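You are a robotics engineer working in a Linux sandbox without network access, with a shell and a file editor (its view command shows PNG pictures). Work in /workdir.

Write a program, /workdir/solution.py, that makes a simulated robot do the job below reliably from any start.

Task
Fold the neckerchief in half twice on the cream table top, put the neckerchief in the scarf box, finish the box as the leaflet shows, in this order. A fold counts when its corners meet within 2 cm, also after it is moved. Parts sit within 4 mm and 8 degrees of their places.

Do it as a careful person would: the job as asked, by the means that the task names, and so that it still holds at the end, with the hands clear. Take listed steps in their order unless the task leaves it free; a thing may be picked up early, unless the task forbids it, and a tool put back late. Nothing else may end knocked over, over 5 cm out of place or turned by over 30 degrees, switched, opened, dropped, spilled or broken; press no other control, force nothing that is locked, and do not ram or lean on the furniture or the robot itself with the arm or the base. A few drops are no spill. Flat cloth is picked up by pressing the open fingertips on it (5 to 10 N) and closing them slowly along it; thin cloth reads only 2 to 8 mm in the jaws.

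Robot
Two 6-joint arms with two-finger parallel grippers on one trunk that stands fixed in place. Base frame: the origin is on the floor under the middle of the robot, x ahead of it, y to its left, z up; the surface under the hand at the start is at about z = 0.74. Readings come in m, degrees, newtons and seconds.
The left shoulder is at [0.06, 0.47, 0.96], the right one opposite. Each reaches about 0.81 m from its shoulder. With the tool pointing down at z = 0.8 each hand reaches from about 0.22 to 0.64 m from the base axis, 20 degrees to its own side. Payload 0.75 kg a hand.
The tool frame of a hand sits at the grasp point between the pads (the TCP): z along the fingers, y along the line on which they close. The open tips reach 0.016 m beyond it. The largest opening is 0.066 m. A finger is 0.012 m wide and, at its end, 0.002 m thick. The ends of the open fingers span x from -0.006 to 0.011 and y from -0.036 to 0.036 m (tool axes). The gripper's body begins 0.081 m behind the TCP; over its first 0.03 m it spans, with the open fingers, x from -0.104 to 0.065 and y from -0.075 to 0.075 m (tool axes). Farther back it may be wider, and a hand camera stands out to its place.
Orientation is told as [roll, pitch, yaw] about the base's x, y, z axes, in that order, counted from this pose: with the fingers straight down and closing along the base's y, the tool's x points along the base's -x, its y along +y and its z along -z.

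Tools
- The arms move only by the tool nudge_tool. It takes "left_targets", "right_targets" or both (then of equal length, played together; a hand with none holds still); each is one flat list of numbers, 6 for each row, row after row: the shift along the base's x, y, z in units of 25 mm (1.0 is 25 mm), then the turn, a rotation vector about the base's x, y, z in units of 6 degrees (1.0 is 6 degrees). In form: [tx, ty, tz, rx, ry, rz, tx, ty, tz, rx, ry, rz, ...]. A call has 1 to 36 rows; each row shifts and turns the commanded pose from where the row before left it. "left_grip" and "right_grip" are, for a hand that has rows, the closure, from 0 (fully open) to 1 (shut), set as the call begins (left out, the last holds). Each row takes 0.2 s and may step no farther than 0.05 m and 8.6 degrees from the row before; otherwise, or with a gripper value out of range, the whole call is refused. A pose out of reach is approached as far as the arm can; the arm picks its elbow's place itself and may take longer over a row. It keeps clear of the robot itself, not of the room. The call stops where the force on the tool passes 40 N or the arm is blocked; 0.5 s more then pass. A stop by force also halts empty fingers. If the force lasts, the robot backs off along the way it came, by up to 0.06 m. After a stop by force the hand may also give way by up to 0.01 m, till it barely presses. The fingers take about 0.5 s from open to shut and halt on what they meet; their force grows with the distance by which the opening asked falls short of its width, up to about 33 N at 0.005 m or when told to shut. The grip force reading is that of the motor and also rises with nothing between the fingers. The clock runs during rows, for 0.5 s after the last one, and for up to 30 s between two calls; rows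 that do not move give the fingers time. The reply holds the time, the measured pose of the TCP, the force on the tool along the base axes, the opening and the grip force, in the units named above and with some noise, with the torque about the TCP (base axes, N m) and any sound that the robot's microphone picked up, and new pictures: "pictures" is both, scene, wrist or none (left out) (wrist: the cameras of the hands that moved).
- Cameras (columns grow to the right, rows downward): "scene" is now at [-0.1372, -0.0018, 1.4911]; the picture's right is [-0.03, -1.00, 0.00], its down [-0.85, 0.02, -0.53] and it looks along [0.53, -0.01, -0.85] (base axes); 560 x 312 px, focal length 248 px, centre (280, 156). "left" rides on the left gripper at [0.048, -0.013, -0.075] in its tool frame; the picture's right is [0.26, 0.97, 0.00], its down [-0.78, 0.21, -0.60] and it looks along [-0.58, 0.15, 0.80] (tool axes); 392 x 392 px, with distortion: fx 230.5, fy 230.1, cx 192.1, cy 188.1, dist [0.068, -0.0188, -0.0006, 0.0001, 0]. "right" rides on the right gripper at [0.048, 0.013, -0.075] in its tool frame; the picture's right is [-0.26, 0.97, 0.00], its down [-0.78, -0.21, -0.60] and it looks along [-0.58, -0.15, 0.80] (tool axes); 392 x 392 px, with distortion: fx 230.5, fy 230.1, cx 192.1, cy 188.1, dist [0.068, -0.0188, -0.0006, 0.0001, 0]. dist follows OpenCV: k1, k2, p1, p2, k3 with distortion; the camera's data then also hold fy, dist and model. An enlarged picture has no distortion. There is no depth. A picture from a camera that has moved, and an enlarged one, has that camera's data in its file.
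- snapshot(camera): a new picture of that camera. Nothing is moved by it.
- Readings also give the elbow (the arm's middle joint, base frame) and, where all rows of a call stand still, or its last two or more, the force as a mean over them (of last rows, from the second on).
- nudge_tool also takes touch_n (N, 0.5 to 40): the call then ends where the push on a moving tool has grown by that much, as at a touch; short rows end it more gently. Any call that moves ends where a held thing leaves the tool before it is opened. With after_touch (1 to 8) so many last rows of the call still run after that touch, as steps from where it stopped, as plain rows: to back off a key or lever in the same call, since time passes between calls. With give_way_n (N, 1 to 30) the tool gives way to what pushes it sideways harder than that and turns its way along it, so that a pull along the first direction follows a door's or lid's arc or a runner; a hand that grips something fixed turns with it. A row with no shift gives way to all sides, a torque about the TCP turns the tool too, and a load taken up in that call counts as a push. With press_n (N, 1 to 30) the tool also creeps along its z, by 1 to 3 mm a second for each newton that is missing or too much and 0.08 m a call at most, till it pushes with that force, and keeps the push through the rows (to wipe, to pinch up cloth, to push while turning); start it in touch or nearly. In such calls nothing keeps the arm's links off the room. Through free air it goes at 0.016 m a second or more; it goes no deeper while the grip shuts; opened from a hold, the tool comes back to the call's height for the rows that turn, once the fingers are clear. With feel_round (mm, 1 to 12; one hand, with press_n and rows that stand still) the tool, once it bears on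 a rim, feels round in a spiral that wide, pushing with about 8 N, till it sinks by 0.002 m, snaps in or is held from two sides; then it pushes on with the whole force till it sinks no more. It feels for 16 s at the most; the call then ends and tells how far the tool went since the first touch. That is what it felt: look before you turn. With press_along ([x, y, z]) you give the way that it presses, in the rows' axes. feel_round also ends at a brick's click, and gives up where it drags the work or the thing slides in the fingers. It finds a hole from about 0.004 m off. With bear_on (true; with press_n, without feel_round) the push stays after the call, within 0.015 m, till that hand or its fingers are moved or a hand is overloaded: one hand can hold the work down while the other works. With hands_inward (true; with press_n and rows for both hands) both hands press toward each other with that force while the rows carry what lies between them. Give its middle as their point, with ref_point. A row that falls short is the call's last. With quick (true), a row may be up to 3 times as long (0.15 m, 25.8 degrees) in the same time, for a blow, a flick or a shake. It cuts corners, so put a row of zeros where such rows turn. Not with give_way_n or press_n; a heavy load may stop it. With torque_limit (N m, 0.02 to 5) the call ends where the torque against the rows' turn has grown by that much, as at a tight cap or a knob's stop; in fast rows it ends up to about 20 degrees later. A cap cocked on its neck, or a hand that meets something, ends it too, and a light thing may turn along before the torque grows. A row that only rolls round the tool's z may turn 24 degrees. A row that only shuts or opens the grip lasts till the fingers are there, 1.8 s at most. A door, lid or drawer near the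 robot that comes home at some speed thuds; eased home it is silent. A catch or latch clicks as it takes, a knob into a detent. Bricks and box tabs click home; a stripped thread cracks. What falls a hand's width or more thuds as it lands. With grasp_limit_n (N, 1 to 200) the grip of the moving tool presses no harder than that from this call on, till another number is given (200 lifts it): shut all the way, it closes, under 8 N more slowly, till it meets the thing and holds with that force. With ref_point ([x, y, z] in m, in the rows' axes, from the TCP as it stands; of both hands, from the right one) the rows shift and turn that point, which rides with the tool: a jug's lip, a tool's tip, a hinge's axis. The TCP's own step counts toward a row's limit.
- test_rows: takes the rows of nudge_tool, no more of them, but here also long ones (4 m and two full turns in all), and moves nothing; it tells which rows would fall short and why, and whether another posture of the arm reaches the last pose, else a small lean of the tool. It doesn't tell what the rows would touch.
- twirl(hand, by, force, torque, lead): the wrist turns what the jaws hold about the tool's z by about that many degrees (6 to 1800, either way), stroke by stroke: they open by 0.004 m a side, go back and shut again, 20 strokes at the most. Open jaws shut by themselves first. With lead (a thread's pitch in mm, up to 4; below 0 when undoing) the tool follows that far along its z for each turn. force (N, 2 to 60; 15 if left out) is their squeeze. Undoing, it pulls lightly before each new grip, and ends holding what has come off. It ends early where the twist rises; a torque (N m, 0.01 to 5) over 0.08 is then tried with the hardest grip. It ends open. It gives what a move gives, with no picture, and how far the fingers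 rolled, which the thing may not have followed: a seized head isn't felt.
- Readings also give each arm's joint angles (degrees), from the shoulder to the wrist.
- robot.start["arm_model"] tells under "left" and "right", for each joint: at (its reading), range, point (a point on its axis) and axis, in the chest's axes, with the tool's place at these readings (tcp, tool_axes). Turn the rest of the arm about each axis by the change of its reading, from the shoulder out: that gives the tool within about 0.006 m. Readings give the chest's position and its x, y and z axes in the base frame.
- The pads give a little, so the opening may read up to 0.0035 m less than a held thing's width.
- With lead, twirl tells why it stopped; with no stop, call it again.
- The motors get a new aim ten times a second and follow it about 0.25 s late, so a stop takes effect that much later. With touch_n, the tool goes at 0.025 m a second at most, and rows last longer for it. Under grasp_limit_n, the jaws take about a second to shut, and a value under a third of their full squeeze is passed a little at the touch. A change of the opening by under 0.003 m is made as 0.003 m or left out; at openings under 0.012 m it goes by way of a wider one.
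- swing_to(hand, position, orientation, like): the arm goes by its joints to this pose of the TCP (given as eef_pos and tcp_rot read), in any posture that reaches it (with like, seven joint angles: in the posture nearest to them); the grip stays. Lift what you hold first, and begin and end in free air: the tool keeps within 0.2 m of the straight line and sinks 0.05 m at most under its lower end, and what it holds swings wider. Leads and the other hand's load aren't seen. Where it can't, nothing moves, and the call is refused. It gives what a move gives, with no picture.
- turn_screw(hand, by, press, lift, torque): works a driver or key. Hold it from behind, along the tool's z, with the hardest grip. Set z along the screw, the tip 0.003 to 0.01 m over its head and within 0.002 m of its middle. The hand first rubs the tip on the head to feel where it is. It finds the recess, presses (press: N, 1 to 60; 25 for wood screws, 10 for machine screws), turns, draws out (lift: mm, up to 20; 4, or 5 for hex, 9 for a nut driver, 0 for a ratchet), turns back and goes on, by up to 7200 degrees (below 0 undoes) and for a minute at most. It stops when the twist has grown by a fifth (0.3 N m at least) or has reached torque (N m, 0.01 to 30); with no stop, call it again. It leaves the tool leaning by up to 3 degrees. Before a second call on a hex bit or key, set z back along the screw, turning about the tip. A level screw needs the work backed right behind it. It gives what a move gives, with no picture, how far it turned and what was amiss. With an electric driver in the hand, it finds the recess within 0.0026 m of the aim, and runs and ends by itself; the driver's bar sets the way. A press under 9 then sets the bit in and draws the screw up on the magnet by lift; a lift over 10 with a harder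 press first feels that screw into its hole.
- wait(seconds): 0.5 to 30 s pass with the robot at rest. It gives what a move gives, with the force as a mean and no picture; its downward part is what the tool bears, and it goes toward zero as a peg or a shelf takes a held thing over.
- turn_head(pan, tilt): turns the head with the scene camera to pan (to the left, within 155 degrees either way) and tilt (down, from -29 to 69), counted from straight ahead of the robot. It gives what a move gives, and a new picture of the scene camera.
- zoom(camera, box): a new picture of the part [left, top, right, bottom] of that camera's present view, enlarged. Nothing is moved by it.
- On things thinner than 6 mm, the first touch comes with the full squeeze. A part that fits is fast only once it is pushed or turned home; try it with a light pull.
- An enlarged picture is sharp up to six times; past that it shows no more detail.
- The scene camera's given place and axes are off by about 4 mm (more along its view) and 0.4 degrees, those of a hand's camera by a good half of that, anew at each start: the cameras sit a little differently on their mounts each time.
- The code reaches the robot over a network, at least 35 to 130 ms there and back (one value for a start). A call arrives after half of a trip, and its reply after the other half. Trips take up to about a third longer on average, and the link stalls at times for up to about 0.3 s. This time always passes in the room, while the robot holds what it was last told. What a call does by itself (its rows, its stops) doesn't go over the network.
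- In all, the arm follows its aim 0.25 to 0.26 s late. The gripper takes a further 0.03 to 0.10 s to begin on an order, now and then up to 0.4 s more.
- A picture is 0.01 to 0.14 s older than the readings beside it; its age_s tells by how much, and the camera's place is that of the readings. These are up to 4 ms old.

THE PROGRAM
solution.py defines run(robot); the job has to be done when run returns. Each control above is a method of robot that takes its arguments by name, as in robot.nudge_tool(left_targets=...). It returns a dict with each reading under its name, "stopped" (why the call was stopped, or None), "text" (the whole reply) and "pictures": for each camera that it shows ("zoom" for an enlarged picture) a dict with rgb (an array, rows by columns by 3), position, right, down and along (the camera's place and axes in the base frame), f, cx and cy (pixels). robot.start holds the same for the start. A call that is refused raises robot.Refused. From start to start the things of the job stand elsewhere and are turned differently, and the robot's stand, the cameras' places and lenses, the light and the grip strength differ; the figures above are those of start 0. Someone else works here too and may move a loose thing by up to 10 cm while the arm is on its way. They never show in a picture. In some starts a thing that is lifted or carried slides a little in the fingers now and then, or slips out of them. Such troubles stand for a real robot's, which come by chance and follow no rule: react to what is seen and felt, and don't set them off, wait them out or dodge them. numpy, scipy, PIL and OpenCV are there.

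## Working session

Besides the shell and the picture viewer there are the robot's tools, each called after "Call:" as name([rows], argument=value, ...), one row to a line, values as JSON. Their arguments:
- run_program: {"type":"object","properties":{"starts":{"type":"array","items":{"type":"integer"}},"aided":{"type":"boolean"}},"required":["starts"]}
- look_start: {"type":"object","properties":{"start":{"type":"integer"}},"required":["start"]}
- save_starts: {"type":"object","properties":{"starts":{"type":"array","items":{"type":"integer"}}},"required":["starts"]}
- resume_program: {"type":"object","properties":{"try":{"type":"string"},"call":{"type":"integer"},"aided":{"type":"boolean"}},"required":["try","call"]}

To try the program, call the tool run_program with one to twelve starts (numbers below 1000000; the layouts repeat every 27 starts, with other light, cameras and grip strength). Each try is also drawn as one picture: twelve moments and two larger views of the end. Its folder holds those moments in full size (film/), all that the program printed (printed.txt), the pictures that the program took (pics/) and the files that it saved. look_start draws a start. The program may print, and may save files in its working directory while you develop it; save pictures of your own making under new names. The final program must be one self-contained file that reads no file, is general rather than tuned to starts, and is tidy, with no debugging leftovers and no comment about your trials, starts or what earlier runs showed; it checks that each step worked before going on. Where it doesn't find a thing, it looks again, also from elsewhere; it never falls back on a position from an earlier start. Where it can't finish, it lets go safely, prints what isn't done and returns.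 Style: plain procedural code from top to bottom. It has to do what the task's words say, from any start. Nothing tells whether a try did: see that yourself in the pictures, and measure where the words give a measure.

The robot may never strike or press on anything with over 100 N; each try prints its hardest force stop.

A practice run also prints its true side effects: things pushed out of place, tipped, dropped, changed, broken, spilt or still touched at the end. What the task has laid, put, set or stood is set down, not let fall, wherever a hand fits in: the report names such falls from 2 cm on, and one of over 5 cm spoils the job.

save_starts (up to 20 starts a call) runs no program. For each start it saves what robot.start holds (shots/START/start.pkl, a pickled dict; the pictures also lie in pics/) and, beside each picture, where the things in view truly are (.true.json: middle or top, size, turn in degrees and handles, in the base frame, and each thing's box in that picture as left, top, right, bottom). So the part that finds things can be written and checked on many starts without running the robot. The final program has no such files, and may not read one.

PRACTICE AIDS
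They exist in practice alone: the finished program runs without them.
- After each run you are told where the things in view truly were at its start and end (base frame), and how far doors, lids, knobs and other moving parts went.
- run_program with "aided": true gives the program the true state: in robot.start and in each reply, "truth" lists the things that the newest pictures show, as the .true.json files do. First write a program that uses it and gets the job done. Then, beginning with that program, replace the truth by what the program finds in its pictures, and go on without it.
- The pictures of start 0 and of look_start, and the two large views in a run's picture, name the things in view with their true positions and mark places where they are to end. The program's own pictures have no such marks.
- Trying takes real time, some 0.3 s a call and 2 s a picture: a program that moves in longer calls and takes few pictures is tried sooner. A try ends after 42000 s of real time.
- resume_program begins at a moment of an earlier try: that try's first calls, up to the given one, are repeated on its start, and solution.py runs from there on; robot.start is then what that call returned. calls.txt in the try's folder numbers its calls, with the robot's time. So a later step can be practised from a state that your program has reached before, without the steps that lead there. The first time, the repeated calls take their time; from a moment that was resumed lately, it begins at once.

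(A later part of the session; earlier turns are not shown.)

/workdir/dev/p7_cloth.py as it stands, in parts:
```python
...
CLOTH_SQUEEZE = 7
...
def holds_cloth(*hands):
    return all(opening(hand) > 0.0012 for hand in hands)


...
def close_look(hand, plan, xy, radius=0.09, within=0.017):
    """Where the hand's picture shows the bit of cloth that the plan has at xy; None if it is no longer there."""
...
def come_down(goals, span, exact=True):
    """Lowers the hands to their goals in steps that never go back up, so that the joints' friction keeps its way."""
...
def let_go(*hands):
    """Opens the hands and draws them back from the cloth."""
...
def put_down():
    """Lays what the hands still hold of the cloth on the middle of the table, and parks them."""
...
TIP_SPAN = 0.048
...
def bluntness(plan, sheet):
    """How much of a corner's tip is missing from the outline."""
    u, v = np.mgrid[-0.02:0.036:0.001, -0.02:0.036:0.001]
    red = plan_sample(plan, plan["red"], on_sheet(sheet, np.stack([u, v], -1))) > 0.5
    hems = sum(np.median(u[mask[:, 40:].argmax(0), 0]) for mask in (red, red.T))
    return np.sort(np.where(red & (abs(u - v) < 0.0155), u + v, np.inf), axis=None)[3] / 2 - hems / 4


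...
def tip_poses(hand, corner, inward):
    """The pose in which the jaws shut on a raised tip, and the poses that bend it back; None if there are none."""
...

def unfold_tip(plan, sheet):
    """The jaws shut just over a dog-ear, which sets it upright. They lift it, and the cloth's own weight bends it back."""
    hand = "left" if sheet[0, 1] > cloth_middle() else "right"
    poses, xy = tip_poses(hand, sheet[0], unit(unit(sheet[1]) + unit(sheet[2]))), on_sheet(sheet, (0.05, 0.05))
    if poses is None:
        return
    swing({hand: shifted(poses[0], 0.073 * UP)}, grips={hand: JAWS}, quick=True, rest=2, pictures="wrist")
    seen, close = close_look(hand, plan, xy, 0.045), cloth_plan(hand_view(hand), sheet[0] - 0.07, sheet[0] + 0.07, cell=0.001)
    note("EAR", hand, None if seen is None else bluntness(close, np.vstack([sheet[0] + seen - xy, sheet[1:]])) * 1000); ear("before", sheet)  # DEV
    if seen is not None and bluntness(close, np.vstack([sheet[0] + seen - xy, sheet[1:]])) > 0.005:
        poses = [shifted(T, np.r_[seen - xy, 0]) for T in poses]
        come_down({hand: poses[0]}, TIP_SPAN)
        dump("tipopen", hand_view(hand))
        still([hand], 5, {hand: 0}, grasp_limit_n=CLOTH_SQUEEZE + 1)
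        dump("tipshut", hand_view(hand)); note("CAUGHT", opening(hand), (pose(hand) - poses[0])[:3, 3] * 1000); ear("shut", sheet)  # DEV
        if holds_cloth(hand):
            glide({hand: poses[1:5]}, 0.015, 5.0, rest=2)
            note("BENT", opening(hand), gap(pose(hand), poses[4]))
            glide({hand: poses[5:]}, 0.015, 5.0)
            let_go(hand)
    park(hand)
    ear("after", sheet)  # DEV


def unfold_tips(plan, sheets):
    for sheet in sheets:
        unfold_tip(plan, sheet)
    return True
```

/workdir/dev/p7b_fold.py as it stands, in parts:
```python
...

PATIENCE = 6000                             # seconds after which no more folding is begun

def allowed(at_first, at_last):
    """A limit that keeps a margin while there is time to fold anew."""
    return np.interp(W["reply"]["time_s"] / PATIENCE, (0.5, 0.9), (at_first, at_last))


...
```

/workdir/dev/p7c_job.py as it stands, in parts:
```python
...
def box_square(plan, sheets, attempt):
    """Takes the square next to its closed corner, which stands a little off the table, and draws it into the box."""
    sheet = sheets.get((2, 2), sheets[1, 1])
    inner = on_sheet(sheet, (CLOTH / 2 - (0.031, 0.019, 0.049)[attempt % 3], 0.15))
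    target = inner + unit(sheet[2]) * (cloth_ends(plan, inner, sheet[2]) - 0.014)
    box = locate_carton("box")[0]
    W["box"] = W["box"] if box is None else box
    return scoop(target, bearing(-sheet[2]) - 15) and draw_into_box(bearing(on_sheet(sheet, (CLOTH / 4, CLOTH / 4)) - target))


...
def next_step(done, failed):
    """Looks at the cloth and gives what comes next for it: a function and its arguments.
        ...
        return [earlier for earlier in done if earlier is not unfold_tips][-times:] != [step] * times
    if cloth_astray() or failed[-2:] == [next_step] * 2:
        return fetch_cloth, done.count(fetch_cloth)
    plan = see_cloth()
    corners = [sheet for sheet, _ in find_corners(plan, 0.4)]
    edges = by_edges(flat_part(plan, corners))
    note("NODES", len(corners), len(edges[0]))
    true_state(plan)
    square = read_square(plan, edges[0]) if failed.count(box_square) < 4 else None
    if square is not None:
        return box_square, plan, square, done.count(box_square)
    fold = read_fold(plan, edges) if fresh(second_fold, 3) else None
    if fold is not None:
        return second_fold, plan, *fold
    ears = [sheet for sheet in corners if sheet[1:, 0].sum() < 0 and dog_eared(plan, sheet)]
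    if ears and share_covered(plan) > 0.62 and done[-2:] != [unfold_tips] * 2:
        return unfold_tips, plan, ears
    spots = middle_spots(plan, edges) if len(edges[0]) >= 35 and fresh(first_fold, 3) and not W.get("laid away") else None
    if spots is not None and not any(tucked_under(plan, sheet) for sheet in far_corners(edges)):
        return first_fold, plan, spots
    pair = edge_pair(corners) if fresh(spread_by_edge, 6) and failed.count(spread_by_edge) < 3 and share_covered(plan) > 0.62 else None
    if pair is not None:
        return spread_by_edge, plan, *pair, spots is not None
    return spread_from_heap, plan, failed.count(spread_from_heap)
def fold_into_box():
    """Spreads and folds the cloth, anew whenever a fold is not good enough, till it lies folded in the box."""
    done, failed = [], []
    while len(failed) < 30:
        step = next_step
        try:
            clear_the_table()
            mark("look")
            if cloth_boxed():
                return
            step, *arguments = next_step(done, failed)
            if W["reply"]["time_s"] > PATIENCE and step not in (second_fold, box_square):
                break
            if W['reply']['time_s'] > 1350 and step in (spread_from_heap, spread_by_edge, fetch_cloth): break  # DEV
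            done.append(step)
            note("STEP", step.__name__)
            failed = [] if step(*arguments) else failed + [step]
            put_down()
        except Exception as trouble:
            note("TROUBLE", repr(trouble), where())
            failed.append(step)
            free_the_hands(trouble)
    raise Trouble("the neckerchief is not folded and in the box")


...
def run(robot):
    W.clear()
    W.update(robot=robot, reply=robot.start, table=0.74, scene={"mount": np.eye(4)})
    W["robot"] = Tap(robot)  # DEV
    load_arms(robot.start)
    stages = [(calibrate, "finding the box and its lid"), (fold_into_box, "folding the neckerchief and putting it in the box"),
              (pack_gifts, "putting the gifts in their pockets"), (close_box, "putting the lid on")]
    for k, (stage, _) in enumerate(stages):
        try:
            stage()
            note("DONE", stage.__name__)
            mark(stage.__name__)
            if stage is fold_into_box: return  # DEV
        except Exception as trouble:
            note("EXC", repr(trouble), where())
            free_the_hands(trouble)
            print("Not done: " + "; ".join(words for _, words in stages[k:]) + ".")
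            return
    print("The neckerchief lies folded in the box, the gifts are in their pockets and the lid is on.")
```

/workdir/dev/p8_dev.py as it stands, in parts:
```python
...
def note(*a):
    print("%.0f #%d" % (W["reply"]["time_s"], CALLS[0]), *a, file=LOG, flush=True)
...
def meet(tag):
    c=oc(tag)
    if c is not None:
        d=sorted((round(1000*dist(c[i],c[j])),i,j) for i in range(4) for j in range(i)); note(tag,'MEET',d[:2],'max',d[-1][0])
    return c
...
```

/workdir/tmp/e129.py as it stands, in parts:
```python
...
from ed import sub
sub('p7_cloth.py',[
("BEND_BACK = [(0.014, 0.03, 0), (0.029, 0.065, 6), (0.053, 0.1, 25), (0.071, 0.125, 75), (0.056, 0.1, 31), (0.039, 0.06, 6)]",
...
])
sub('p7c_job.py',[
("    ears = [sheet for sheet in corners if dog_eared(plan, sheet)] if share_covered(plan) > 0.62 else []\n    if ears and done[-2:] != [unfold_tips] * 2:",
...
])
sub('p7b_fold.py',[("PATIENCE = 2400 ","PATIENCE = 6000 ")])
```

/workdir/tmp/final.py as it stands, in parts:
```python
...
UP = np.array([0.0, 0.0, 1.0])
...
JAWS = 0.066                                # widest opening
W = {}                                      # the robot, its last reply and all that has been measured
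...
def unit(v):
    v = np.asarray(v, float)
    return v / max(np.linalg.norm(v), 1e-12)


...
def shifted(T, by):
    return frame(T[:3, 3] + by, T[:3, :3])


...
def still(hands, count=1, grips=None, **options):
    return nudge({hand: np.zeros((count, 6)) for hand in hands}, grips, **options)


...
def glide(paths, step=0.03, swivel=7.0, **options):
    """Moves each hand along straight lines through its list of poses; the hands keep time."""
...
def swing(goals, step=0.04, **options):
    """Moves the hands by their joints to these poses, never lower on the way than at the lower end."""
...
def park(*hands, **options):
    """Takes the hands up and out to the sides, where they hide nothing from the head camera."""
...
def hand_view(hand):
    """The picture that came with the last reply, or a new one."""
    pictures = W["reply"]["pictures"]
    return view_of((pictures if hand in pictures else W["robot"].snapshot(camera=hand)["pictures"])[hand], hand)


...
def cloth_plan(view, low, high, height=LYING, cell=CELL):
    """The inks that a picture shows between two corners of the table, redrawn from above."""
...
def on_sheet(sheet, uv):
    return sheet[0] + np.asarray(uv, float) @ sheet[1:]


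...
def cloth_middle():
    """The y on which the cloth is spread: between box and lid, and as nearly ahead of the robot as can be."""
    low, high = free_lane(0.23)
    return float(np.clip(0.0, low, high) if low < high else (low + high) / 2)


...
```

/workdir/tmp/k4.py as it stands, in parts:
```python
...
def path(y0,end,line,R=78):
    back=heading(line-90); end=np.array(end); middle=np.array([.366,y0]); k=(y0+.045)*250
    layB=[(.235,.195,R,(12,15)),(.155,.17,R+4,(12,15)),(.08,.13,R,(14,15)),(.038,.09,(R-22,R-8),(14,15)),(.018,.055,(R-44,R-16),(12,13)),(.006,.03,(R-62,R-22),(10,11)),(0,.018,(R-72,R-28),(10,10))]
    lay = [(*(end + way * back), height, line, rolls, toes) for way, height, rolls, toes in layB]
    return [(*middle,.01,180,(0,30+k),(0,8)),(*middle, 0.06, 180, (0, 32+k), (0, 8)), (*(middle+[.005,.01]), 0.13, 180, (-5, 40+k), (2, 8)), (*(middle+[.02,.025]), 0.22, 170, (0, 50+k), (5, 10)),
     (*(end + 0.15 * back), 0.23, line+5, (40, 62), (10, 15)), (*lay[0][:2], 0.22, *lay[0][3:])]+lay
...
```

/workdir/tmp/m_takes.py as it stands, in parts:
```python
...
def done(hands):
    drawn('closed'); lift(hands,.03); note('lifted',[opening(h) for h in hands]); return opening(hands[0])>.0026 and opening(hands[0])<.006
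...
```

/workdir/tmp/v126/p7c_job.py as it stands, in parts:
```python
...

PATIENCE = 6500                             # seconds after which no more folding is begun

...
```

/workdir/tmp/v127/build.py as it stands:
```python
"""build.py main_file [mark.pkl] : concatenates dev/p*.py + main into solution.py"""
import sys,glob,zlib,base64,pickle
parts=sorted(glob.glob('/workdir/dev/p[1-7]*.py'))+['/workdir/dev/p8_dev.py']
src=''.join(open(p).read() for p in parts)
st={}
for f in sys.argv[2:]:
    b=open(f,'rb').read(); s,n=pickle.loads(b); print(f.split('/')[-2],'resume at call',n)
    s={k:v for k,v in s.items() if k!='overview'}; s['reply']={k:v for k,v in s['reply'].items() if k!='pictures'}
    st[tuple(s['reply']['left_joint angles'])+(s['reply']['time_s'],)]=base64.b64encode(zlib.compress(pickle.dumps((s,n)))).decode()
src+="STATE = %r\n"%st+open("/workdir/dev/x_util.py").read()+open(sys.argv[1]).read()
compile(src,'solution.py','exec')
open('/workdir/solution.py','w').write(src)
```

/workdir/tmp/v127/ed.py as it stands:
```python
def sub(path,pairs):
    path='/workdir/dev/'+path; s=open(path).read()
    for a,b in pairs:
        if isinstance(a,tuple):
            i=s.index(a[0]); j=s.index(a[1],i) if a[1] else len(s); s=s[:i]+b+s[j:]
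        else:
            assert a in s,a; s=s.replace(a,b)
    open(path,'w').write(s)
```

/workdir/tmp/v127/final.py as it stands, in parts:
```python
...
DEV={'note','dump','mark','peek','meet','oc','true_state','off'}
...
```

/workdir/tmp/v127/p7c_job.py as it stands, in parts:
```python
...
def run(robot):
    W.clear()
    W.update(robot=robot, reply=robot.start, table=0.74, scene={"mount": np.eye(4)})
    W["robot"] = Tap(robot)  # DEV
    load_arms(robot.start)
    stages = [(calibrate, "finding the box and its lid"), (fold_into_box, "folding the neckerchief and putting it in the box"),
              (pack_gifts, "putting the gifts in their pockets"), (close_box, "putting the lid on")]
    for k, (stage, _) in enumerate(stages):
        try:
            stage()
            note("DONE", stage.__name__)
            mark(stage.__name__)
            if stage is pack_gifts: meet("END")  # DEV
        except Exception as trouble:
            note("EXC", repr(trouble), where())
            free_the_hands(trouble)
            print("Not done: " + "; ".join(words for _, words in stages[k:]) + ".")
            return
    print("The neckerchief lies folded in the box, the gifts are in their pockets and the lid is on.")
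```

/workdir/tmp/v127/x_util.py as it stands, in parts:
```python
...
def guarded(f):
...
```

```bash
cd /workdir; mkdir -p tmp/v129; cp dev/p*.py tmp/v129/; cat > tmp/e130.py <<'EOF'
import sys; sys.path.insert(0,'/workdir/dev')
from ed import sub
sub('p7_cloth.py',[
(("def unfold_tip(plan",""),'''def unfold_tip(plan, sheet):
    """The jaws shut just over a dog-ear, which sets it upright. They lift it, and the cloth's own weight bends it back.

    Tells whether they have caught one.
    """
    hand = "left" if sheet[0, 1] > cloth_middle() else "right"
    poses, xy = tip_poses(hand, sheet[0], unit(unit(sheet[1]) + unit(sheet[2]))), on_sheet(sheet, (0.05, 0.05))
    if poses is None:
        return False
    swing({hand: shifted(poses[0], 0.073 * UP)}, grips={hand: JAWS}, quick=True, rest=2, pictures="wrist")
    seen, close = close_look(hand, plan, xy, 0.045), cloth_plan(hand_view(hand), sheet[0] - 0.07, sheet[0] + 0.07, cell=0.001)
    caught = False
    if seen is not None and bluntness(close, np.vstack([sheet[0] + seen - xy, sheet[1:]])) > 0.0055:
        poses = [shifted(T, np.r_[seen - xy, 0]) for T in poses]
        come_down({hand: poses[0]}, TIP_SPAN)
        still([hand], 5, {hand: 0}, grasp_limit_n=CLOTH_SQUEEZE + 1)
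        caught = holds_cloth(hand)
        if caught:
            glide({hand: poses[1:5]}, 0.015, 5.0, rest=2)
            glide({hand: poses[5:]}, 0.015, 5.0)
        let_go(hand)
    park(hand)
    return caught


def unfold_tips(plan, sheets):
    return any([unfold_tip(plan, sheet) for sheet in sheets])
'''),
])
sub('p7c_job.py',[
("and done[-2:] != [unfold_tips] * 2:","and (done[-2:] + failed[-1:]).count(unfold_tips) < 2:"),
("            if W['reply']['time_s'] > 1350 and step in (spread_from_heap, spread_by_edge, fetch_cloth): break  # DEV\n",""),
("            if stage is fold_into_box: return  # DEV\n","            if stage is pack_gifts: meet(\"END\")  # DEV\n"),
("failed.count(box_square) < 4","failed.count(box_square) < 9"),
("sheet[2]) - 0.014)\n","sheet[2]) - (0.014, 0.022, 0.009)[attempt // 3])\n"),
("return box_square, plan, square, done.count(box_square)","return box_square, plan, square, failed.count(box_square)"),
])
sub('p7b_fold.py',[("PATIENCE = 6000 ","PATIENCE = 6500 "),("(0.5, 0.9), (at_first","(0.65, 0.95), (at_first")])
EOF
python3 tmp/e130.py; cat dev/final.py; python3 dev/final.py; sed -n 1,30p tmp/final.py; grep -n -i "start \|trial\|run \|DEV\|truth\|open(" tmp/final.py | head -20; awk 'length>140' tmp/final.py | wc -l; cat > dev/m_x.py <<'EOF'
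def main(V):
    step,*a=next_step([],[]); note('STEP',step.__name__); note('RESULT',step(*a)); put_down(); meet('END')
run=guarded(main)
EOF
python3 dev/build.py dev/m_x.py runs/126_start124/mark_242_look.pkl
```

```text
"""final.py [out] : the clean program"""
import ast,glob,sys,re,collections
src=''.join(open(p).read() for p in sorted(glob.glob('/workdir/dev/p[1-7]*.py')))
src='\n'.join(l for l in src.split('\n') if not l.rstrip().endswith('# DEV'))
DEV={'note','dump','mark','peek','meet','oc','true_state','off'}
lines=src.split('\n'); drop=set()
for n in ast.walk(ast.parse(src)):
    if isinstance(n,ast.Expr) and isinstance(n.value,ast.Call) and getattr(n.value.func,'id',None) in DEV:
        assert lines[n.lineno-1].strip().startswith(n.value.func.id), lines[n.lineno-1]
        drop|=set(range(n.lineno-1,n.end_lineno))
src='\n'.join(l for k,l in enumerate(lines) if k not in drop)
tree=ast.parse(src)
loads=collections.Counter(n.id for n in ast.walk(tree) if isinstance(n,ast.Name) and isinstance(n.ctx,ast.Load))
top=set()
for n in tree.body:
    names=[n.name] if isinstance(n,(ast.FunctionDef,ast.ClassDef)) else [m.id for t in n.targets for m in ast.walk(t) if isinstance(m,ast.Name)] if isinstance(n,ast.Assign) else [(a.asname or a.name) for a in n.names] if isinstance(n,(ast.Import,ast.ImportFrom)) else []
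    for a in names:
        if a in top: print('TWICE',a)
        top.add(a)
        if not loads[a] and a!='run': print('UNUSED',a)
import builtins
for f in tree.body:
    if not isinstance(f,ast.FunctionDef): continue
    st={m.id for m in ast.walk(f) if isinstance(m,ast.Name) and isinstance(m.ctx,ast.Store)}|{m.arg for m in ast.walk(f) if isinstance(m,ast.arg)}|{m.name for m in ast.walk(f) if isinstance(m,(ast.FunctionDef,ast.ExceptHandler)) and m is not f and m.name}
    ld={m.id for m in ast.walk(f) if isinstance(m,ast.Name) and isinstance(m.ctx,ast.Load)}
    if st-ld-{'_'}: print('unused in',f.name,st-ld-{'_'})
    if ld-st-top-set(dir(builtins)): print('UNDEFINED in',f.name,ld-st-top-set(dir(builtins)))
    called={m.func.id for m in ast.walk(f) if isinstance(m,ast.Call) and isinstance(m.func,ast.Name)}
    if st&top: print('shadow in',f.name,st&top,'CALLED' if st&top&called else '')
for k,l in enumerate(src.split('\n')):
    if len(l)>150: print('long',k+1,len(l))
open(sys.argv[1] if len(sys.argv)>1 else '/workdir/tmp/final.py','w').write(src); print(len(src.split('\n')),'lines')
2735 lines
"""Folds the neckerchief twice, packs it and five small gifts into the scarf box, and puts the lid on.

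All lengths are in metres in the base frame and all angles in degrees, joint angles (radians) apart.
"""
import cv2
import numpy as np
from scipy.ndimage import map_coordinates
from scipy.optimize import least_squares
from scipy.spatial import ConvexHull
from scipy.spatial.transform import Rotation

HANDS = ("left", "right")
SIDE = {"left": 1, "right": -1}
OTHER = {"left": "right", "right": "left"}
JOINTS = [0, 1, 3, 4, 5, 6]                 # the third of the seven readings is no joint
UP = np.array([0.0, 0.0, 1.0])
FINGERS_DOWN = np.diag([-1.0, 1.0, -1.0])
TIP = 0.016                                 # fingertips beyond the TCP
JAWS = 0.066                                # widest opening

W = {}                                      # the robot, its last reply and all that has been measured


class Trouble(Exception):
    """A step that cannot be finished."""


# ---------------------------------------------------------------- geometry

def unit(v):
606:    start = np.r_[np.zeros(42), W["box"], W["lid"], W["table"]]
609:        x = start + z * spread
815:    for name, height, start in (("lid", LID_HIGH, -1.0), ("box", POCKET_TOP, POCKET_ROW - 0.029), ("box", 0.011, -1.0)):
818:        if local[0] > start and (abs(local) < SHAPES[name][0, :2]).all():
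1072:    start = np.r_[now[:2, 3], bearing(now[:, 0])]
1452:    start = np.r_[lid[:2, 3], bearing(lid[:, 0])]
1477:    start = np.r_[lid[:2, 3], bearing(lid[:, 0])]
1948:    over = [(*start, 0.4 - lower, yaw), (*(start + end) / 2, 0.37 - lower, yaw), (*end, 0.27 - lower, yaw)]
1949:    return unit(start - end) if haul({hand: up}, rest=5) and haul({hand: over}, rest=1) else None
2270:    inside = plan_sample(plan, cloth_outline(plan)[1], start + steps[:, None] * unit(way))
6
126_start124 resume at call 242
```

Call:
resume_program(try="126_start124", call=242, aided=true)

```text
start 124: the program ran to its end; ended at 439 s after 18 calls; force stops 0; side effects: none; picture: runs/130_start124/film.png
truly, at the start (base frame, m): neckerchief middle [0.459, -0.147, 0.761], its own corners [[0.467, -0.043, 0.741], [0.398, -0.156, 0.741], [0.441, -0.292, 0.741], [0.523, -0.129, 0.741]], 20% lying open; cream table top top [0.56, -0.1, 0.74], turned -90.0 degrees; scarf box top [0.359, -0.485, 0.744], turned -90.0 degrees; scarf box lid middle [0.391, 0.362, 0.766], turned 165.0 degrees; scent bottle middle [0.708, 0.312, 0.756], turned -151.0 degrees; cedar block middle [0.251, -0.01, 0.755], turned -157.0 degrees; ring case middle [0.58, 0.081, 0.755], turned -26.0 degrees; guest soap middle [0.641, -0.211, 0.754], turned -127.0 degrees; lip balm middle [0.613, -0.41, 0.754], turned 102.0 degrees; scarf box middle [0.39, -0.485, 0.76], turned -90.0 degrees
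truly, at the end (base frame, m): neckerchief middle [0.429, -0.053, 0.742], its own corners [[0.619, 0.148, 0.741], [0.248, 0.095, 0.741], [0.233, -0.242, 0.741], [0.626, -0.245, 0.741]], 97% lying open; cream table top top [0.56, -0.1, 0.74], turned -90.0 degrees; scarf box top [0.359, -0.485, 0.744], turned -90.0 degrees; scarf box lid middle [0.391, 0.362, 0.766], turned 165.0 degrees; scent bottle middle [0.708, 0.312, 0.756], turned -151.0 degrees; cedar block middle [0.259, -0.679, 0.755], turned 135.0 degrees; ring case middle [0.58, 0.319, 0.755], turned -1.0 degrees; guest soap middle [0.457, -0.681, 0.754], turned 134.0 degrees; lip balm middle [0.537, -0.68, 0.754], turned 45.0 degrees; scarf box middle [0.39, -0.485, 0.76], turned -90.0 degrees
```

```bash
cd /workdir; sed -i 's/^PATIENCE = 6500 /PATIENCE = 7000 /' dev/p7b_fold.py; python3 dev/final.py /workdir/solution.py; cp solution.py tmp/final_131.py; mkdir -p tmp/v131; cp dev/p*.py tmp/v131/; grep -n "^PATIENCE" solution.py; python3 -c "import solution; print(solution.run)"; rm -rf __pycache__
```

```text
2735 lines
2447:PATIENCE = 7000                             # seconds after which no more folding is begun
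<function run at 0x7f8fb468f880>
```

Call:
run_program(starts=[1000,1002,1005,1007,1009,1012,1014,1016,1019,1020,1021,1024], aided=false)

```text
start 1000: the program ran to its end; ended at 1297 s after 905 calls; force stops 0; side effects: none; picture: runs/131_start1000/film.png
truly, at the start (base frame, m): neckerchief middle [0.411, -0.02, 0.761], its own corners [[0.378, 0.086, 0.741], [0.364, -0.036, 0.741], [0.48, -0.151, 0.741], [0.441, 0.03, 0.741]], 25% lying open; cream table top top [0.56, 0.0, 0.74], turned -90.0 degrees; scarf box top [0.36, -0.385, 0.744], turned -90.0 degrees; scarf box lid middle [0.38, 0.41, 0.766], turned -95.0 degrees; scent bottle middle [0.721, 0.334, 0.756], turned -116.0 degrees; cedar block middle [0.661, 0.289, 0.755], turned 177.0 degrees; ring case middle [0.594, 0.123, 0.755], turned 52.0 degrees; guest soap middle [0.64, -0.383, 0.754], turned 91.0 degrees; lip balm middle [0.58, -0.353, 0.754], turned -31.0 degrees; scarf box middle [0.39, -0.385, 0.76], turned -90.0 degrees; leaflet middle [0.802, -0.232, 0.873], turned -91.0 degrees
truly, at the end (base frame, m): neckerchief middle [0.363, -0.383, 0.746], its own corners [[0.453, -0.297, 0.748], [0.461, -0.289, 0.745], [0.459, -0.286, 0.746], [0.453, -0.291, 0.748]], 25% lying open; cream table top top [0.56, 0.0, 0.74], turned -90.0 degrees; scarf box top [0.358, -0.387, 0.744], turned -91.0 degrees; scarf box lid middle [0.389, -0.387, 0.786], turned -91.0 degrees; scent bottle middle [0.512, -0.299, 0.76], turned -91.0 degrees; cedar block middle [0.512, -0.347, 0.759], turned 89.0 degrees; ring case middle [0.51, -0.391, 0.759], turned -1.0 degrees; scarf box middle [0.388, -0.388, 0.76], turned -91.0 degrees
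The neckerchief lies folded in the box, the gifts are in their pockets and the lid is on.

start 1002: the program ran to its end; ended at 3988 s after 2222 calls; force stops 0; side effects: none; picture: runs/131_start1002/film.png
truly, at the start (base frame, m): neckerchief middle [0.424, -0.053, 0.758], its own corners [[0.427, 0.051, 0.741], [0.36, -0.06, 0.741], [0.418, -0.197, 0.741], [0.545, -0.014, 0.743]], 24% lying open; cream table top top [0.56, 0.0, 0.74], turned -90.0 degrees; scarf box top [0.359, -0.385, 0.744], turned -90.0 degrees; scarf box lid middle [0.39, 0.458, 0.766], turned -3.0 degrees; scent bottle middle [0.447, 0.209, 0.756], turned -179.0 degrees; cedar block middle [0.602, 0.135, 0.755], turned 47.0 degrees; ring case middle [0.545, 0.248, 0.755], turned -84.0 degrees; guest soap middle [0.658, -0.32, 0.754], turned 150.0 degrees; lip balm middle [0.594, -0.331, 0.754], turned -82.0 degrees; scarf box middle [0.39, -0.385, 0.76], turned -90.0 degrees
truly, at the end (base frame, m): neckerchief middle [0.366, -0.38, 0.747], its own corners [[0.455, -0.283, 0.748], [0.449, -0.279, 0.75], [0.454, -0.279, 0.751], [0.447, -0.283, 0.752]], 26% lying open; cream table top top [0.56, 0.0, 0.74], turned -90.0 degrees; scarf box top [0.357, -0.386, 0.744], turned -90.0 degrees; scarf box lid middle [0.387, -0.386, 0.786], turned -90.0 degrees; cedar block middle [0.512, -0.344, 0.759], turned 0.0 degrees; ring case middle [0.512, -0.389, 0.759], turned 179.0 degrees; scarf box middle [0.388, -0.387, 0.76], turned -90.0 degrees
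The neckerchief lies folded in the box, the gifts are in their pockets and the lid is on.

start 1005: the program ran to its end; ended at 1358 s after 844 calls; force stops 0; side effects: none; picture: runs/131_start1005/film.png
truly, at the start (base frame, m): neckerchief middle [0.38, -0.123, 0.76], its own corners [[0.414, -0.033, 0.741], [0.317, -0.112, 0.741], [0.323, -0.27, 0.741], [0.467, -0.089, 0.741]], 22% lying open; cream table top top [0.56, -0.1, 0.74], turned -90.0 degrees; scarf box top [0.36, -0.485, 0.744], turned -90.0 degrees; scarf box lid middle [0.367, 0.352, 0.766], turned -171.0 degrees; scent bottle middle [0.558, 0.107, 0.756], turned -157.0 degrees; cedar block middle [0.614, -0.121, 0.755], turned -166.0 degrees; ring case middle [0.555, 0.393, 0.755], turned 146.0 degrees; guest soap middle [0.604, -0.235, 0.754], turned 100.0 degrees; lip balm middle [0.582, -0.404, 0.754], turned 137.0 degrees; scarf box middle [0.39, -0.485, 0.76], turned -90.0 degrees
truly, at the end (base frame, m): cream table top top [0.56, -0.1, 0.74], turned -90.0 degrees; scarf box top [0.349, -0.488, 0.744], turned -90.0 degrees; scarf box lid middle [0.378, -0.488, 0.786], turned 90.0 degrees; scarf box middle [0.379, -0.488, 0.76], turned -90.0 degrees
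The neckerchief lies folded in the box, the gifts are in their pockets and the lid is on.

start 1007: the program ran to its end; ended at 2647 s after 1602 calls; force stops 0; side effects: none; picture: runs/131_start1007/film.png
truly, at the start (base frame, m): neckerchief middle [0.487, -0.034, 0.759], its own corners [[0.471, 0.055, 0.741], [0.434, -0.062, 0.741], [0.464, -0.208, 0.741], [0.537, 0.018, 0.741]], 23% lying open; cream table top top [0.56, 0.0, 0.74], turned -90.0 degrees; scarf box top [0.359, -0.385, 0.744], turned -90.0 degrees; scarf box lid middle [0.419, 0.438, 0.766], turned -28.0 degrees; scent bottle middle [0.529, 0.194, 0.756], turned -71.0 degrees; cedar block middle [0.693, 0.355, 0.755], turned -64.0 degrees; ring case middle [0.338, 0.018, 0.755], turned 37.0 degrees; guest soap middle [0.572, -0.153, 0.754], turned 88.0 degrees; lip balm middle [0.665, -0.444, 0.754], turned -176.0 degrees; scarf box middle [0.39, -0.385, 0.76], turned -90.0 degrees
truly, at the end (base frame, m): neckerchief middle [0.351, -0.394, 0.748], its own corners [[0.444, -0.298, 0.75], [0.442, -0.3, 0.75], [0.446, -0.307, 0.749], [0.452, -0.308, 0.747]], 25% lying open; cream table top top [0.56, 0.0, 0.74], turned -90.0 degrees; scarf box top [0.357, -0.388, 0.744], turned -91.0 degrees; scarf box lid middle [0.387, -0.388, 0.786], turned -91.0 degrees; cedar block middle [0.512, -0.348, 0.759], turned 179.0 degrees; ring case middle [0.51, -0.392, 0.759], turned -1.0 degrees; scarf box middle [0.388, -0.389, 0.76], turned -91.0 degrees
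The neckerchief lies folded in the box, the gifts are in their pockets and the lid is on.

start 1009: the program ran to its end; ended at 1723 s after 993 calls; force stops 0; side effects: none; picture: runs/131_start1009/film.png
truly, at the start (base frame, m): neckerchief middle [0.465, -0.005, 0.759], its own corners [[0.455, 0.096, 0.743], [0.433, -0.023, 0.741], [0.43, -0.161, 0.741], [0.523, 0.036, 0.741]], 20% lying open; cream table top top [0.56, 0.0, 0.74], turned -90.0 degrees; scarf box top [0.359, -0.385, 0.744], turned -90.0 degrees; scarf box lid middle [0.391, 0.389, 0.766], turned -164.0 degrees; scent bottle middle [0.715, 0.411, 0.756], turned -50.0 degrees; cedar block middle [0.685, 0.248, 0.755], turned -23.0 degrees; ring case middle [0.621, 0.147, 0.755], turned -89.0 degrees; guest soap middle [0.379, -0.186, 0.754], turned 82.0 degrees; lip balm middle [0.536, -0.215, 0.754], turned -15.0 degrees; scarf box middle [0.39, -0.385, 0.76], turned -90.0 degrees; leaflet middle [0.755, -0.339, 0.873], turned -96.0 degrees
truly, at the end (base frame, m): neckerchief middle [0.363, -0.38, 0.747], its own corners [[0.45, -0.285, 0.748], [0.455, -0.281, 0.745], [0.454, -0.279, 0.746], [0.453, -0.282, 0.747]], 26% lying open; cream table top top [0.56, 0.0, 0.74], turned -90.0 degrees; scarf box top [0.354, -0.386, 0.744], turned -90.0 degrees; scarf box lid middle [0.384, -0.385, 0.786], turned 90.0 degrees; cedar block middle [0.508, -0.345, 0.759], turned -91.0 degrees; ring case middle [0.509, -0.388, 0.759], turned 179.0 degrees; scarf box middle [0.385, -0.386, 0.76], turned -90.0 degrees
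The neckerchief lies folded in the box, the gifts are in their pockets and the lid is on.

start 1012: the program ran to its end; ended at 4837 s after 2627 calls; force stops 0; side effects: none; picture: runs/131_start1012/film.png
truly, at the start (base frame, m): neckerchief middle [0.429, -0.045, 0.761], its own corners [[0.396, 0.051, 0.743], [0.371, -0.072, 0.741], [0.393, -0.217, 0.741], [0.496, 0.019, 0.741]], 25% lying open; cream table top top [0.56, 0.0, 0.74], turned -90.0 degrees; scarf box top [0.359, -0.385, 0.744], turned -90.0 degrees; scarf box lid middle [0.471, 0.403, 0.766], turned -98.0 degrees; scent bottle middle [0.361, 0.185, 0.756], turned 153.0 degrees; cedar block middle [0.394, 0.126, 0.755], turned -3.0 degrees; ring case middle [0.579, 0.199, 0.755], turned -97.0 degrees; guest soap middle [0.64, -0.4, 0.754], turned 27.0 degrees; lip balm middle [0.649, -0.265, 0.754], turned 75.0 degrees; scarf box middle [0.39, -0.385, 0.76], turned -90.0 degrees
truly, at the end (base frame, m): neckerchief middle [0.365, -0.384, 0.747], its own corners [[0.456, -0.285, 0.749], [0.454, -0.289, 0.75], [0.452, -0.29, 0.757], [0.458, -0.286, 0.748]], 26% lying open; cream table top top [0.56, 0.0, 0.74], turned -90.0 degrees; scarf box top [0.362, -0.387, 0.744], turned -90.0 degrees; scarf box lid middle [0.393, -0.387, 0.786], turned -90.0 degrees; scent bottle middle [0.516, -0.296, 0.76], turned 90.0 degrees; cedar block middle [0.515, -0.343, 0.759], turned -90.0 degrees; ring case middle [0.516, -0.388, 0.759], turned -180.0 degrees; scarf box middle [0.393, -0.387, 0.76], turned -90.0 degrees
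The neckerchief lies folded in the box, the gifts are in their pockets and the lid is on.

start 1014: the program ran to its end; ended at 1849 s after 1041 calls; force stops 0; side effects: none; picture: runs/131_start1014/film.png
truly, at the start (base frame, m): neckerchief middle [0.437, 0.029, 0.759], its own corners [[0.438, 0.132, 0.741], [0.373, 0.028, 0.741], [0.452, -0.103, 0.741], [0.558, 0.083, 0.743]], 27% lying open; cream table top top [0.56, 0.05, 0.74], turned -90.0 degrees; scarf box top [0.359, -0.335, 0.744], turned -90.0 degrees; scarf box lid middle [0.415, 0.435, 0.766], turned -88.0 degrees; scent bottle middle [0.398, 0.218, 0.756], turned -70.0 degrees; cedar block middle [0.664, 0.464, 0.755], turned 72.0 degrees; ring case middle [0.766, 0.46, 0.755], turned 128.0 degrees; guest soap middle [0.523, -0.16, 0.754], turned 43.0 degrees; lip balm middle [0.639, 0.057, 0.754], turned 124.0 degrees; scarf box middle [0.39, -0.335, 0.76], turned -90.0 degrees
truly, at the end (base frame, m): neckerchief middle [0.359, -0.337, 0.746], its own corners [[0.447, -0.238, 0.745], [0.444, -0.237, 0.745], [0.447, -0.235, 0.75], [0.443, -0.24, 0.75]], 26% lying open; cream table top top [0.56, 0.05, 0.74], turned -90.0 degrees; scarf box top [0.354, -0.337, 0.744], turned -91.0 degrees; scarf box lid middle [0.384, -0.338, 0.786], turned -91.0 degrees; cedar block middle [0.509, -0.296, 0.759], turned -1.0 degrees; ring case middle [0.509, -0.34, 0.759], turned -1.0 degrees; guest soap middle [0.508, -0.389, 0.758], turned 90.0 degrees
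The neckerchief lies folded in the box, the gifts are in their pockets and the lid is on.

start 1016: the program ran to its end; ended at 3777 s after 2244 calls; force stops 0; side effects: none; picture: runs/131_start1016/film.png
truly, at the start (base frame, m): neckerchief middle [0.455, -0.048, 0.758], its own corners [[0.472, 0.043, 0.741], [0.397, -0.052, 0.74], [0.423, -0.197, 0.741], [0.548, -0.056, 0.742]], 22% lying open; cream table top top [0.56, 0.0, 0.74], turned -90.0 degrees; scarf box top [0.359, -0.385, 0.744], turned -90.0 degrees; scarf box lid middle [0.42, 0.402, 0.766], turned -88.0 degrees; scent bottle middle [0.715, 0.207, 0.756], turned -152.0 degrees; cedar block middle [0.448, 0.129, 0.755], turned 66.0 degrees; ring case middle [0.729, 0.354, 0.755], turned -174.0 degrees; guest soap middle [0.642, -0.225, 0.754], turned 51.0 degrees; lip balm middle [0.605, -0.322, 0.754], turned 2.0 degrees; scarf box middle [0.39, -0.385, 0.76], turned -90.0 degrees
truly, at the end (base frame, m): neckerchief middle [0.357, -0.381, 0.747], its own corners [[0.437, -0.281, 0.753], [0.437, -0.278, 0.753], [0.438, -0.278, 0.746], [0.445, -0.281, 0.746]], 26% lying open; cream table top top [0.56, 0.0, 0.74], turned -90.0 degrees; scarf box top [0.353, -0.387, 0.744], turned -91.0 degrees; scarf box lid middle [0.383, -0.387, 0.786], turned -91.0 degrees; scent bottle middle [0.509, -0.297, 0.76], turned 89.0 degrees; cedar block middle [0.507, -0.345, 0.759], turned -1.0 degrees; ring case middle [0.508, -0.389, 0.759], turned 90.0 degrees; scarf box middle [0.384, -0.388, 0.76], turned -91.0 degrees
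The neckerchief lies folded in the box, the gifts are in their pockets and the lid is on.

start 1019: the program ran to its end; ended at 2669 s after 1601 calls; force stops 0; side effects: none; picture: runs/131_start1019/film.png
truly, at the start (base frame, m): neckerchief middle [0.428, 0.032, 0.76], its own corners [[0.415, 0.115, 0.743], [0.373, 0.008, 0.741], [0.386, -0.129, 0.741], [0.496, 0.055, 0.741]], 27% lying open; cream table top top [0.56, 0.1, 0.74], turned -90.0 degrees; scarf box top [0.36, -0.285, 0.744], turned -90.0 degrees; scarf box lid middle [0.421, 0.566, 0.766], turned -165.0 degrees; scent bottle middle [0.587, 0.306, 0.756], turned 173.0 degrees; cedar block middle [0.67, 0.2, 0.755], turned 121.0 degrees; ring case middle [0.598, 0.201, 0.755], turned 86.0 degrees; guest soap middle [0.607, -0.32, 0.754], turned 163.0 degrees; lip balm middle [0.608, -0.085, 0.754], turned 79.0 degrees
truly, at the end (base frame, m): neckerchief middle [0.36, -0.286, 0.747], its own corners [[0.447, -0.184, 0.75], [0.451, -0.187, 0.745], [0.453, -0.191, 0.745], [0.443, -0.197, 0.758]], 26% lying open; cream table top top [0.56, 0.1, 0.74], turned -90.0 degrees; scarf box top [0.356, -0.292, 0.744], turned -89.0 degrees; scarf box lid middle [0.385, -0.292, 0.786], turned 91.0 degrees; ring case middle [0.51, -0.291, 0.759], turned 2.0 degrees; guest soap middle [0.511, -0.339, 0.758], turned 91.0 degrees; lip balm middle [0.509, -0.384, 0.758], turned 91.0 degrees
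The neckerchief lies folded in the box, the gifts are in their pockets and the lid is on.

start 1020: the program ran to its end; ended at 1165 s after 808 calls; force stops 0; side effects: none; picture: runs/131_start1020/film.png
truly, at the start (base frame, m): neckerchief middle [0.412, -0.065, 0.755], its own corners [[0.407, 0.045, 0.741], [0.358, -0.07, 0.741], [0.384, -0.244, 0.741], [0.459, -0.046, 0.741]], 25% lying open; cream table top top [0.51, -0.05, 0.74], turned -90.0 degrees; scarf box top [0.436, -0.434, 0.744], turned -92.0 degrees; scarf box lid middle [0.467, 0.404, 0.766], turned -121.0 degrees; scent bottle middle [0.482, 0.057, 0.756], turned 109.0 degrees; cedar block middle [0.583, 0.143, 0.755], turned 22.0 degrees; ring case middle [0.27, 0.011, 0.755], turned 49.0 degrees; guest soap middle [0.584, -0.133, 0.754], turned 171.0 degrees; lip balm middle [0.52, -0.274, 0.754], turned -65.0 degrees; scarf box middle [0.466, -0.435, 0.76], turned -92.0 degrees; leaflet middle [0.762, -0.355, 0.873], turned -89.0 degrees
truly, at the end (base frame, m): cream table top top [0.51, -0.05, 0.74], turned -90.0 degrees; scarf box top [0.431, -0.439, 0.744], turned -92.0 degrees; scarf box lid middle [0.46, -0.44, 0.786], turned -92.0 degrees; scarf box middle [0.461, -0.439, 0.76], turned -92.0 degrees
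The neckerchief lies folded in the box, the gifts are in their pockets and the lid is on.

start 1021: the program ran to its end; ended at 7052 s after 3504 calls; force stops 0; side effects: none; picture: runs/131_start1021/film.png
truly, at the start (base frame, m): neckerchief middle [0.452, -0.043, 0.756], its own corners [[0.425, 0.042, 0.741], [0.391, -0.075, 0.741], [0.434, -0.214, 0.741], [0.528, 0.0, 0.741]], 26% lying open; cream table top top [0.56, 0.0, 0.74], turned -90.0 degrees; scarf box top [0.359, -0.385, 0.744], turned -90.0 degrees; scarf box lid middle [0.41, 0.323, 0.766], turned -3.0 degrees; scent bottle middle [0.718, 0.55, 0.756], turned -113.0 degrees; cedar block middle [0.582, 0.174, 0.755], turned -123.0 degrees; ring case middle [0.59, 0.348, 0.755], turned -114.0 degrees; guest soap middle [0.625, -0.237, 0.754], turned 62.0 degrees; lip balm middle [0.631, -0.02, 0.754], turned -118.0 degrees; scarf box middle [0.39, -0.385, 0.76], turned -90.0 degrees; leaflet middle [0.803, -0.293, 0.873], turned -90.0 degrees
truly, at the end (base frame, m): neckerchief middle [0.43, -0.053, 0.742], its own corners [[0.622, 0.141, 0.741], [0.616, -0.247, 0.751], [0.231, -0.234, 0.741], [0.256, 0.111, 0.741]], 95% lying open; cream table top top [0.56, 0.0, 0.74], turned -90.0 degrees; scarf box top [0.359, -0.387, 0.744], turned -90.0 degrees; scarf box lid middle [0.41, 0.323, 0.766], turned -3.0 degrees; scent bottle middle [0.718, 0.55, 0.756], turned -113.0 degrees; cedar block middle [0.579, 0.54, 0.755], turned -90.0 degrees; ring case middle [0.59, 0.348, 0.755], turned -114.0 degrees; guest soap middle [0.582, -0.561, 0.754], turned 0.0 degrees; lip balm middle [0.507, -0.574, 0.754], turned -134.0 degrees; scarf box middle [0.39, -0.387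, 0.76], turned -90.0 degrees
A step was cut short: the right arm cannot follow its path
A step was cut short: the right arm cannot follow its path
A step was cut short: the neckerchief is not folded and in the box
Not done: folding the neckerchief and putting it in the box; putting the gifts in their pockets; putting the lid on.

start 1024: the program ran to its end; ended at 2154 s after 1277 calls; force stops 0; side effects: none; picture: runs/131_start1024/film.png
truly, at the start (base frame, m): neckerchief middle [0.417, -0.064, 0.758], its own corners [[0.434, 0.033, 0.741], [0.357, -0.062, 0.741], [0.4, -0.21, 0.741], [0.475, -0.04, 0.741]], 24% lying open; cream table top top [0.56, 0.0, 0.74], turned -90.0 degrees; scarf box top [0.36, -0.385, 0.744], turned -90.0 degrees; scarf box lid middle [0.449, 0.394, 0.766], turned 5.0 degrees; scent bottle middle [0.764, 0.436, 0.756], turned -129.0 degrees; cedar block middle [0.502, 0.174, 0.755], turned 10.0 degrees; ring case middle [0.65, -0.031, 0.755], turned 142.0 degrees; guest soap middle [0.653, -0.188, 0.754], turned 124.0 degrees; lip balm middle [0.535, -0.212, 0.754], turned 152.0 degrees; scarf box middle [0.39, -0.385, 0.76], turned -90.0 degrees; leaflet middle [0.713, -0.454, 0.873], turned -101.0 degrees
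truly, at the end (base frame, m): neckerchief middle [0.359, -0.381, 0.746], its own corners [[0.452, -0.285, 0.747], [0.452, -0.285, 0.746], [0.456, -0.288, 0.745], [0.45, -0.291, 0.749]], 26% lying open; cream table top top [0.56, 0.0, 0.74], turned -90.0 degrees; scarf box top [0.354, -0.385, 0.744], turned -90.0 degrees; scarf box lid middle [0.383, -0.385, 0.786], turned -90.0 degrees; scent bottle middle [0.508, -0.295, 0.76], turned 90.0 degrees; cedar block middle [0.508, -0.342, 0.759], turned -90.0 degrees; ring case middle [0.507, -0.386, 0.759], turned -90.0 degrees; scarf box middle [0.384, -0.385, 0.76], turned -90.0 degrees
The neckerchief lies folded in the box, the gifts are in their pockets and the lid is on.
```

```bash
cd /workdir; cat > tmp/v131.py <<'EOF'
import numpy as np
C={1000:[[0.453,-0.297,0.748],[0.461,-0.289,0.745],[0.459,-0.286,0.746],[0.453,-0.291,0.748]],
1002:[[0.455,-0.283,0.748],[0.449,-0.279,0.75],[0.454,-0.279,0.751],[0.447,-0.283,0.752]],
1007:[[0.444,-0.298,0.75],[0.442,-0.3,0.75],[0.446,-0.307,0.749],[0.452,-0.308,0.747]],
1009:[[0.45,-0.285,0.748],[0.455,-0.281,0.745],[0.454,-0.279,0.746],[0.453,-0.282,0.747]],
1012:[[0.456,-0.285,0.749],[0.454,-0.289,0.75],[0.452,-0.29,0.757],[0.458,-0.286,0.748]],
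1014:[[0.447,-0.238,0.745],[0.444,-0.237,0.745],[0.447,-0.235,0.75],[0.443,-0.24,0.75]],
1016:[[0.437,-0.281,0.753],[0.437,-0.278,0.753],[0.438,-0.278,0.746],[0.445,-0.281,0.746]],
1019:[[0.447,-0.184,0.75],[0.451,-0.187,0.745],[0.453,-0.191,0.745],[0.443,-0.197,0.758]],
1024:[[0.452,-0.285,0.747],[0.452,-0.285,0.746],[0.456,-0.288,0.745],[0.45,-0.291,0.749]]}
for s,c in C.items():
    c=np.array(c); print(s,'widest corner gap %.0f mm'%(1000*np.linalg.norm(c[:,None]-c,axis=2).max()))
EOF
python3 tmp/v131.py; ls runs/131_start1005 runs/131_start1005/film; ls runs/131_start1005/pics | wc -l; ls runs/131_start1005/pics | tail -30; grep -n "POCKET\|^GIFTS" solution.py | head -20
```

```text
1000 widest corner gap 13 mm
1002 widest corner gap 9 mm
1007 widest corner gap 13 mm
1009 widest corner gap 7 mm
1012 widest corner gap 12 mm
1014 widest corner gap 7 mm
1016 widest corner gap 11 mm
1019 widest corner gap 18 mm
1024 widest corner gap 8 mm
runs/131_start1005:
calls.txt
film
film.png
pics
printed.txt
solution.py

runs/131_start1005/film:
00_0s.png
01_124s.png
02_503s.png
03_741s.png
04_936s.png
05_1036s.png
06_1130s.png
07_1226s.png
08_1271s.png
09_1304s.png
10_1356s.png
11_1358s.png
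484
843_zoom.json
843_zoom.png
844_zoom.json
844_zoom.png
845_scene.json
845_scene.png
846_zoom.json
846_zoom.png
847_scene.json
847_scene.png
848_zoom.json
848_zoom.png
850_right.json
850_right.png
860_right.json
860_right.png
882_scene.json
882_scene.png
883_scene.json
883_scene.png
884_zoom.json
884_zoom.png
885_zoom.json
885_zoom.png
886_zoom.json
886_zoom.png
887_scene.json
887_scene.png
888_zoom.json
888_zoom.png
696:GIFTS = {
704:POCKET_ROW, POCKET_TOP, POCKET_FLOOR = 0.123, 0.016, 0.004
815:    for name, height, start in (("lid", LID_HIGH, -1.0), ("box", POCKET_TOP, POCKET_ROW - 0.029), ("box", 0.011, -1.0)):
881:    parts += [(POCKET_ROW, 0, 0.029, width, POCKET_TOP - 0.003)]
1214:    return np.r_[apply(flat_frame(W["box"]), [POCKET_ROW, GIFTS[name][3], 0])[:2], W["box"][2] + 90]
1248:        if carry_gift(hand, gift, held, goal) and push_home(hand, held, goal, POCKET_TOP, POCKET_FLOOR):
1256:    top = GIFTS[name][0][2] + POCKET_FLOOR + 0.009 * (name == "scent bottle")
1268:    pocket, sunk, least = pocket_place(name), POCKET_TOP - 0.002, np.inf
1271:            place, miss = fit_gift(view, (length, width, high + POCKET_FLOOR - sunk), xy, pixels, sunk)
1283:    gift = {"name": name, "size": GIFTS[name][0], "place": pocket_place(name), "height": POCKET_FLOOR + 0.002, "lying": False, "wedged": True}
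```

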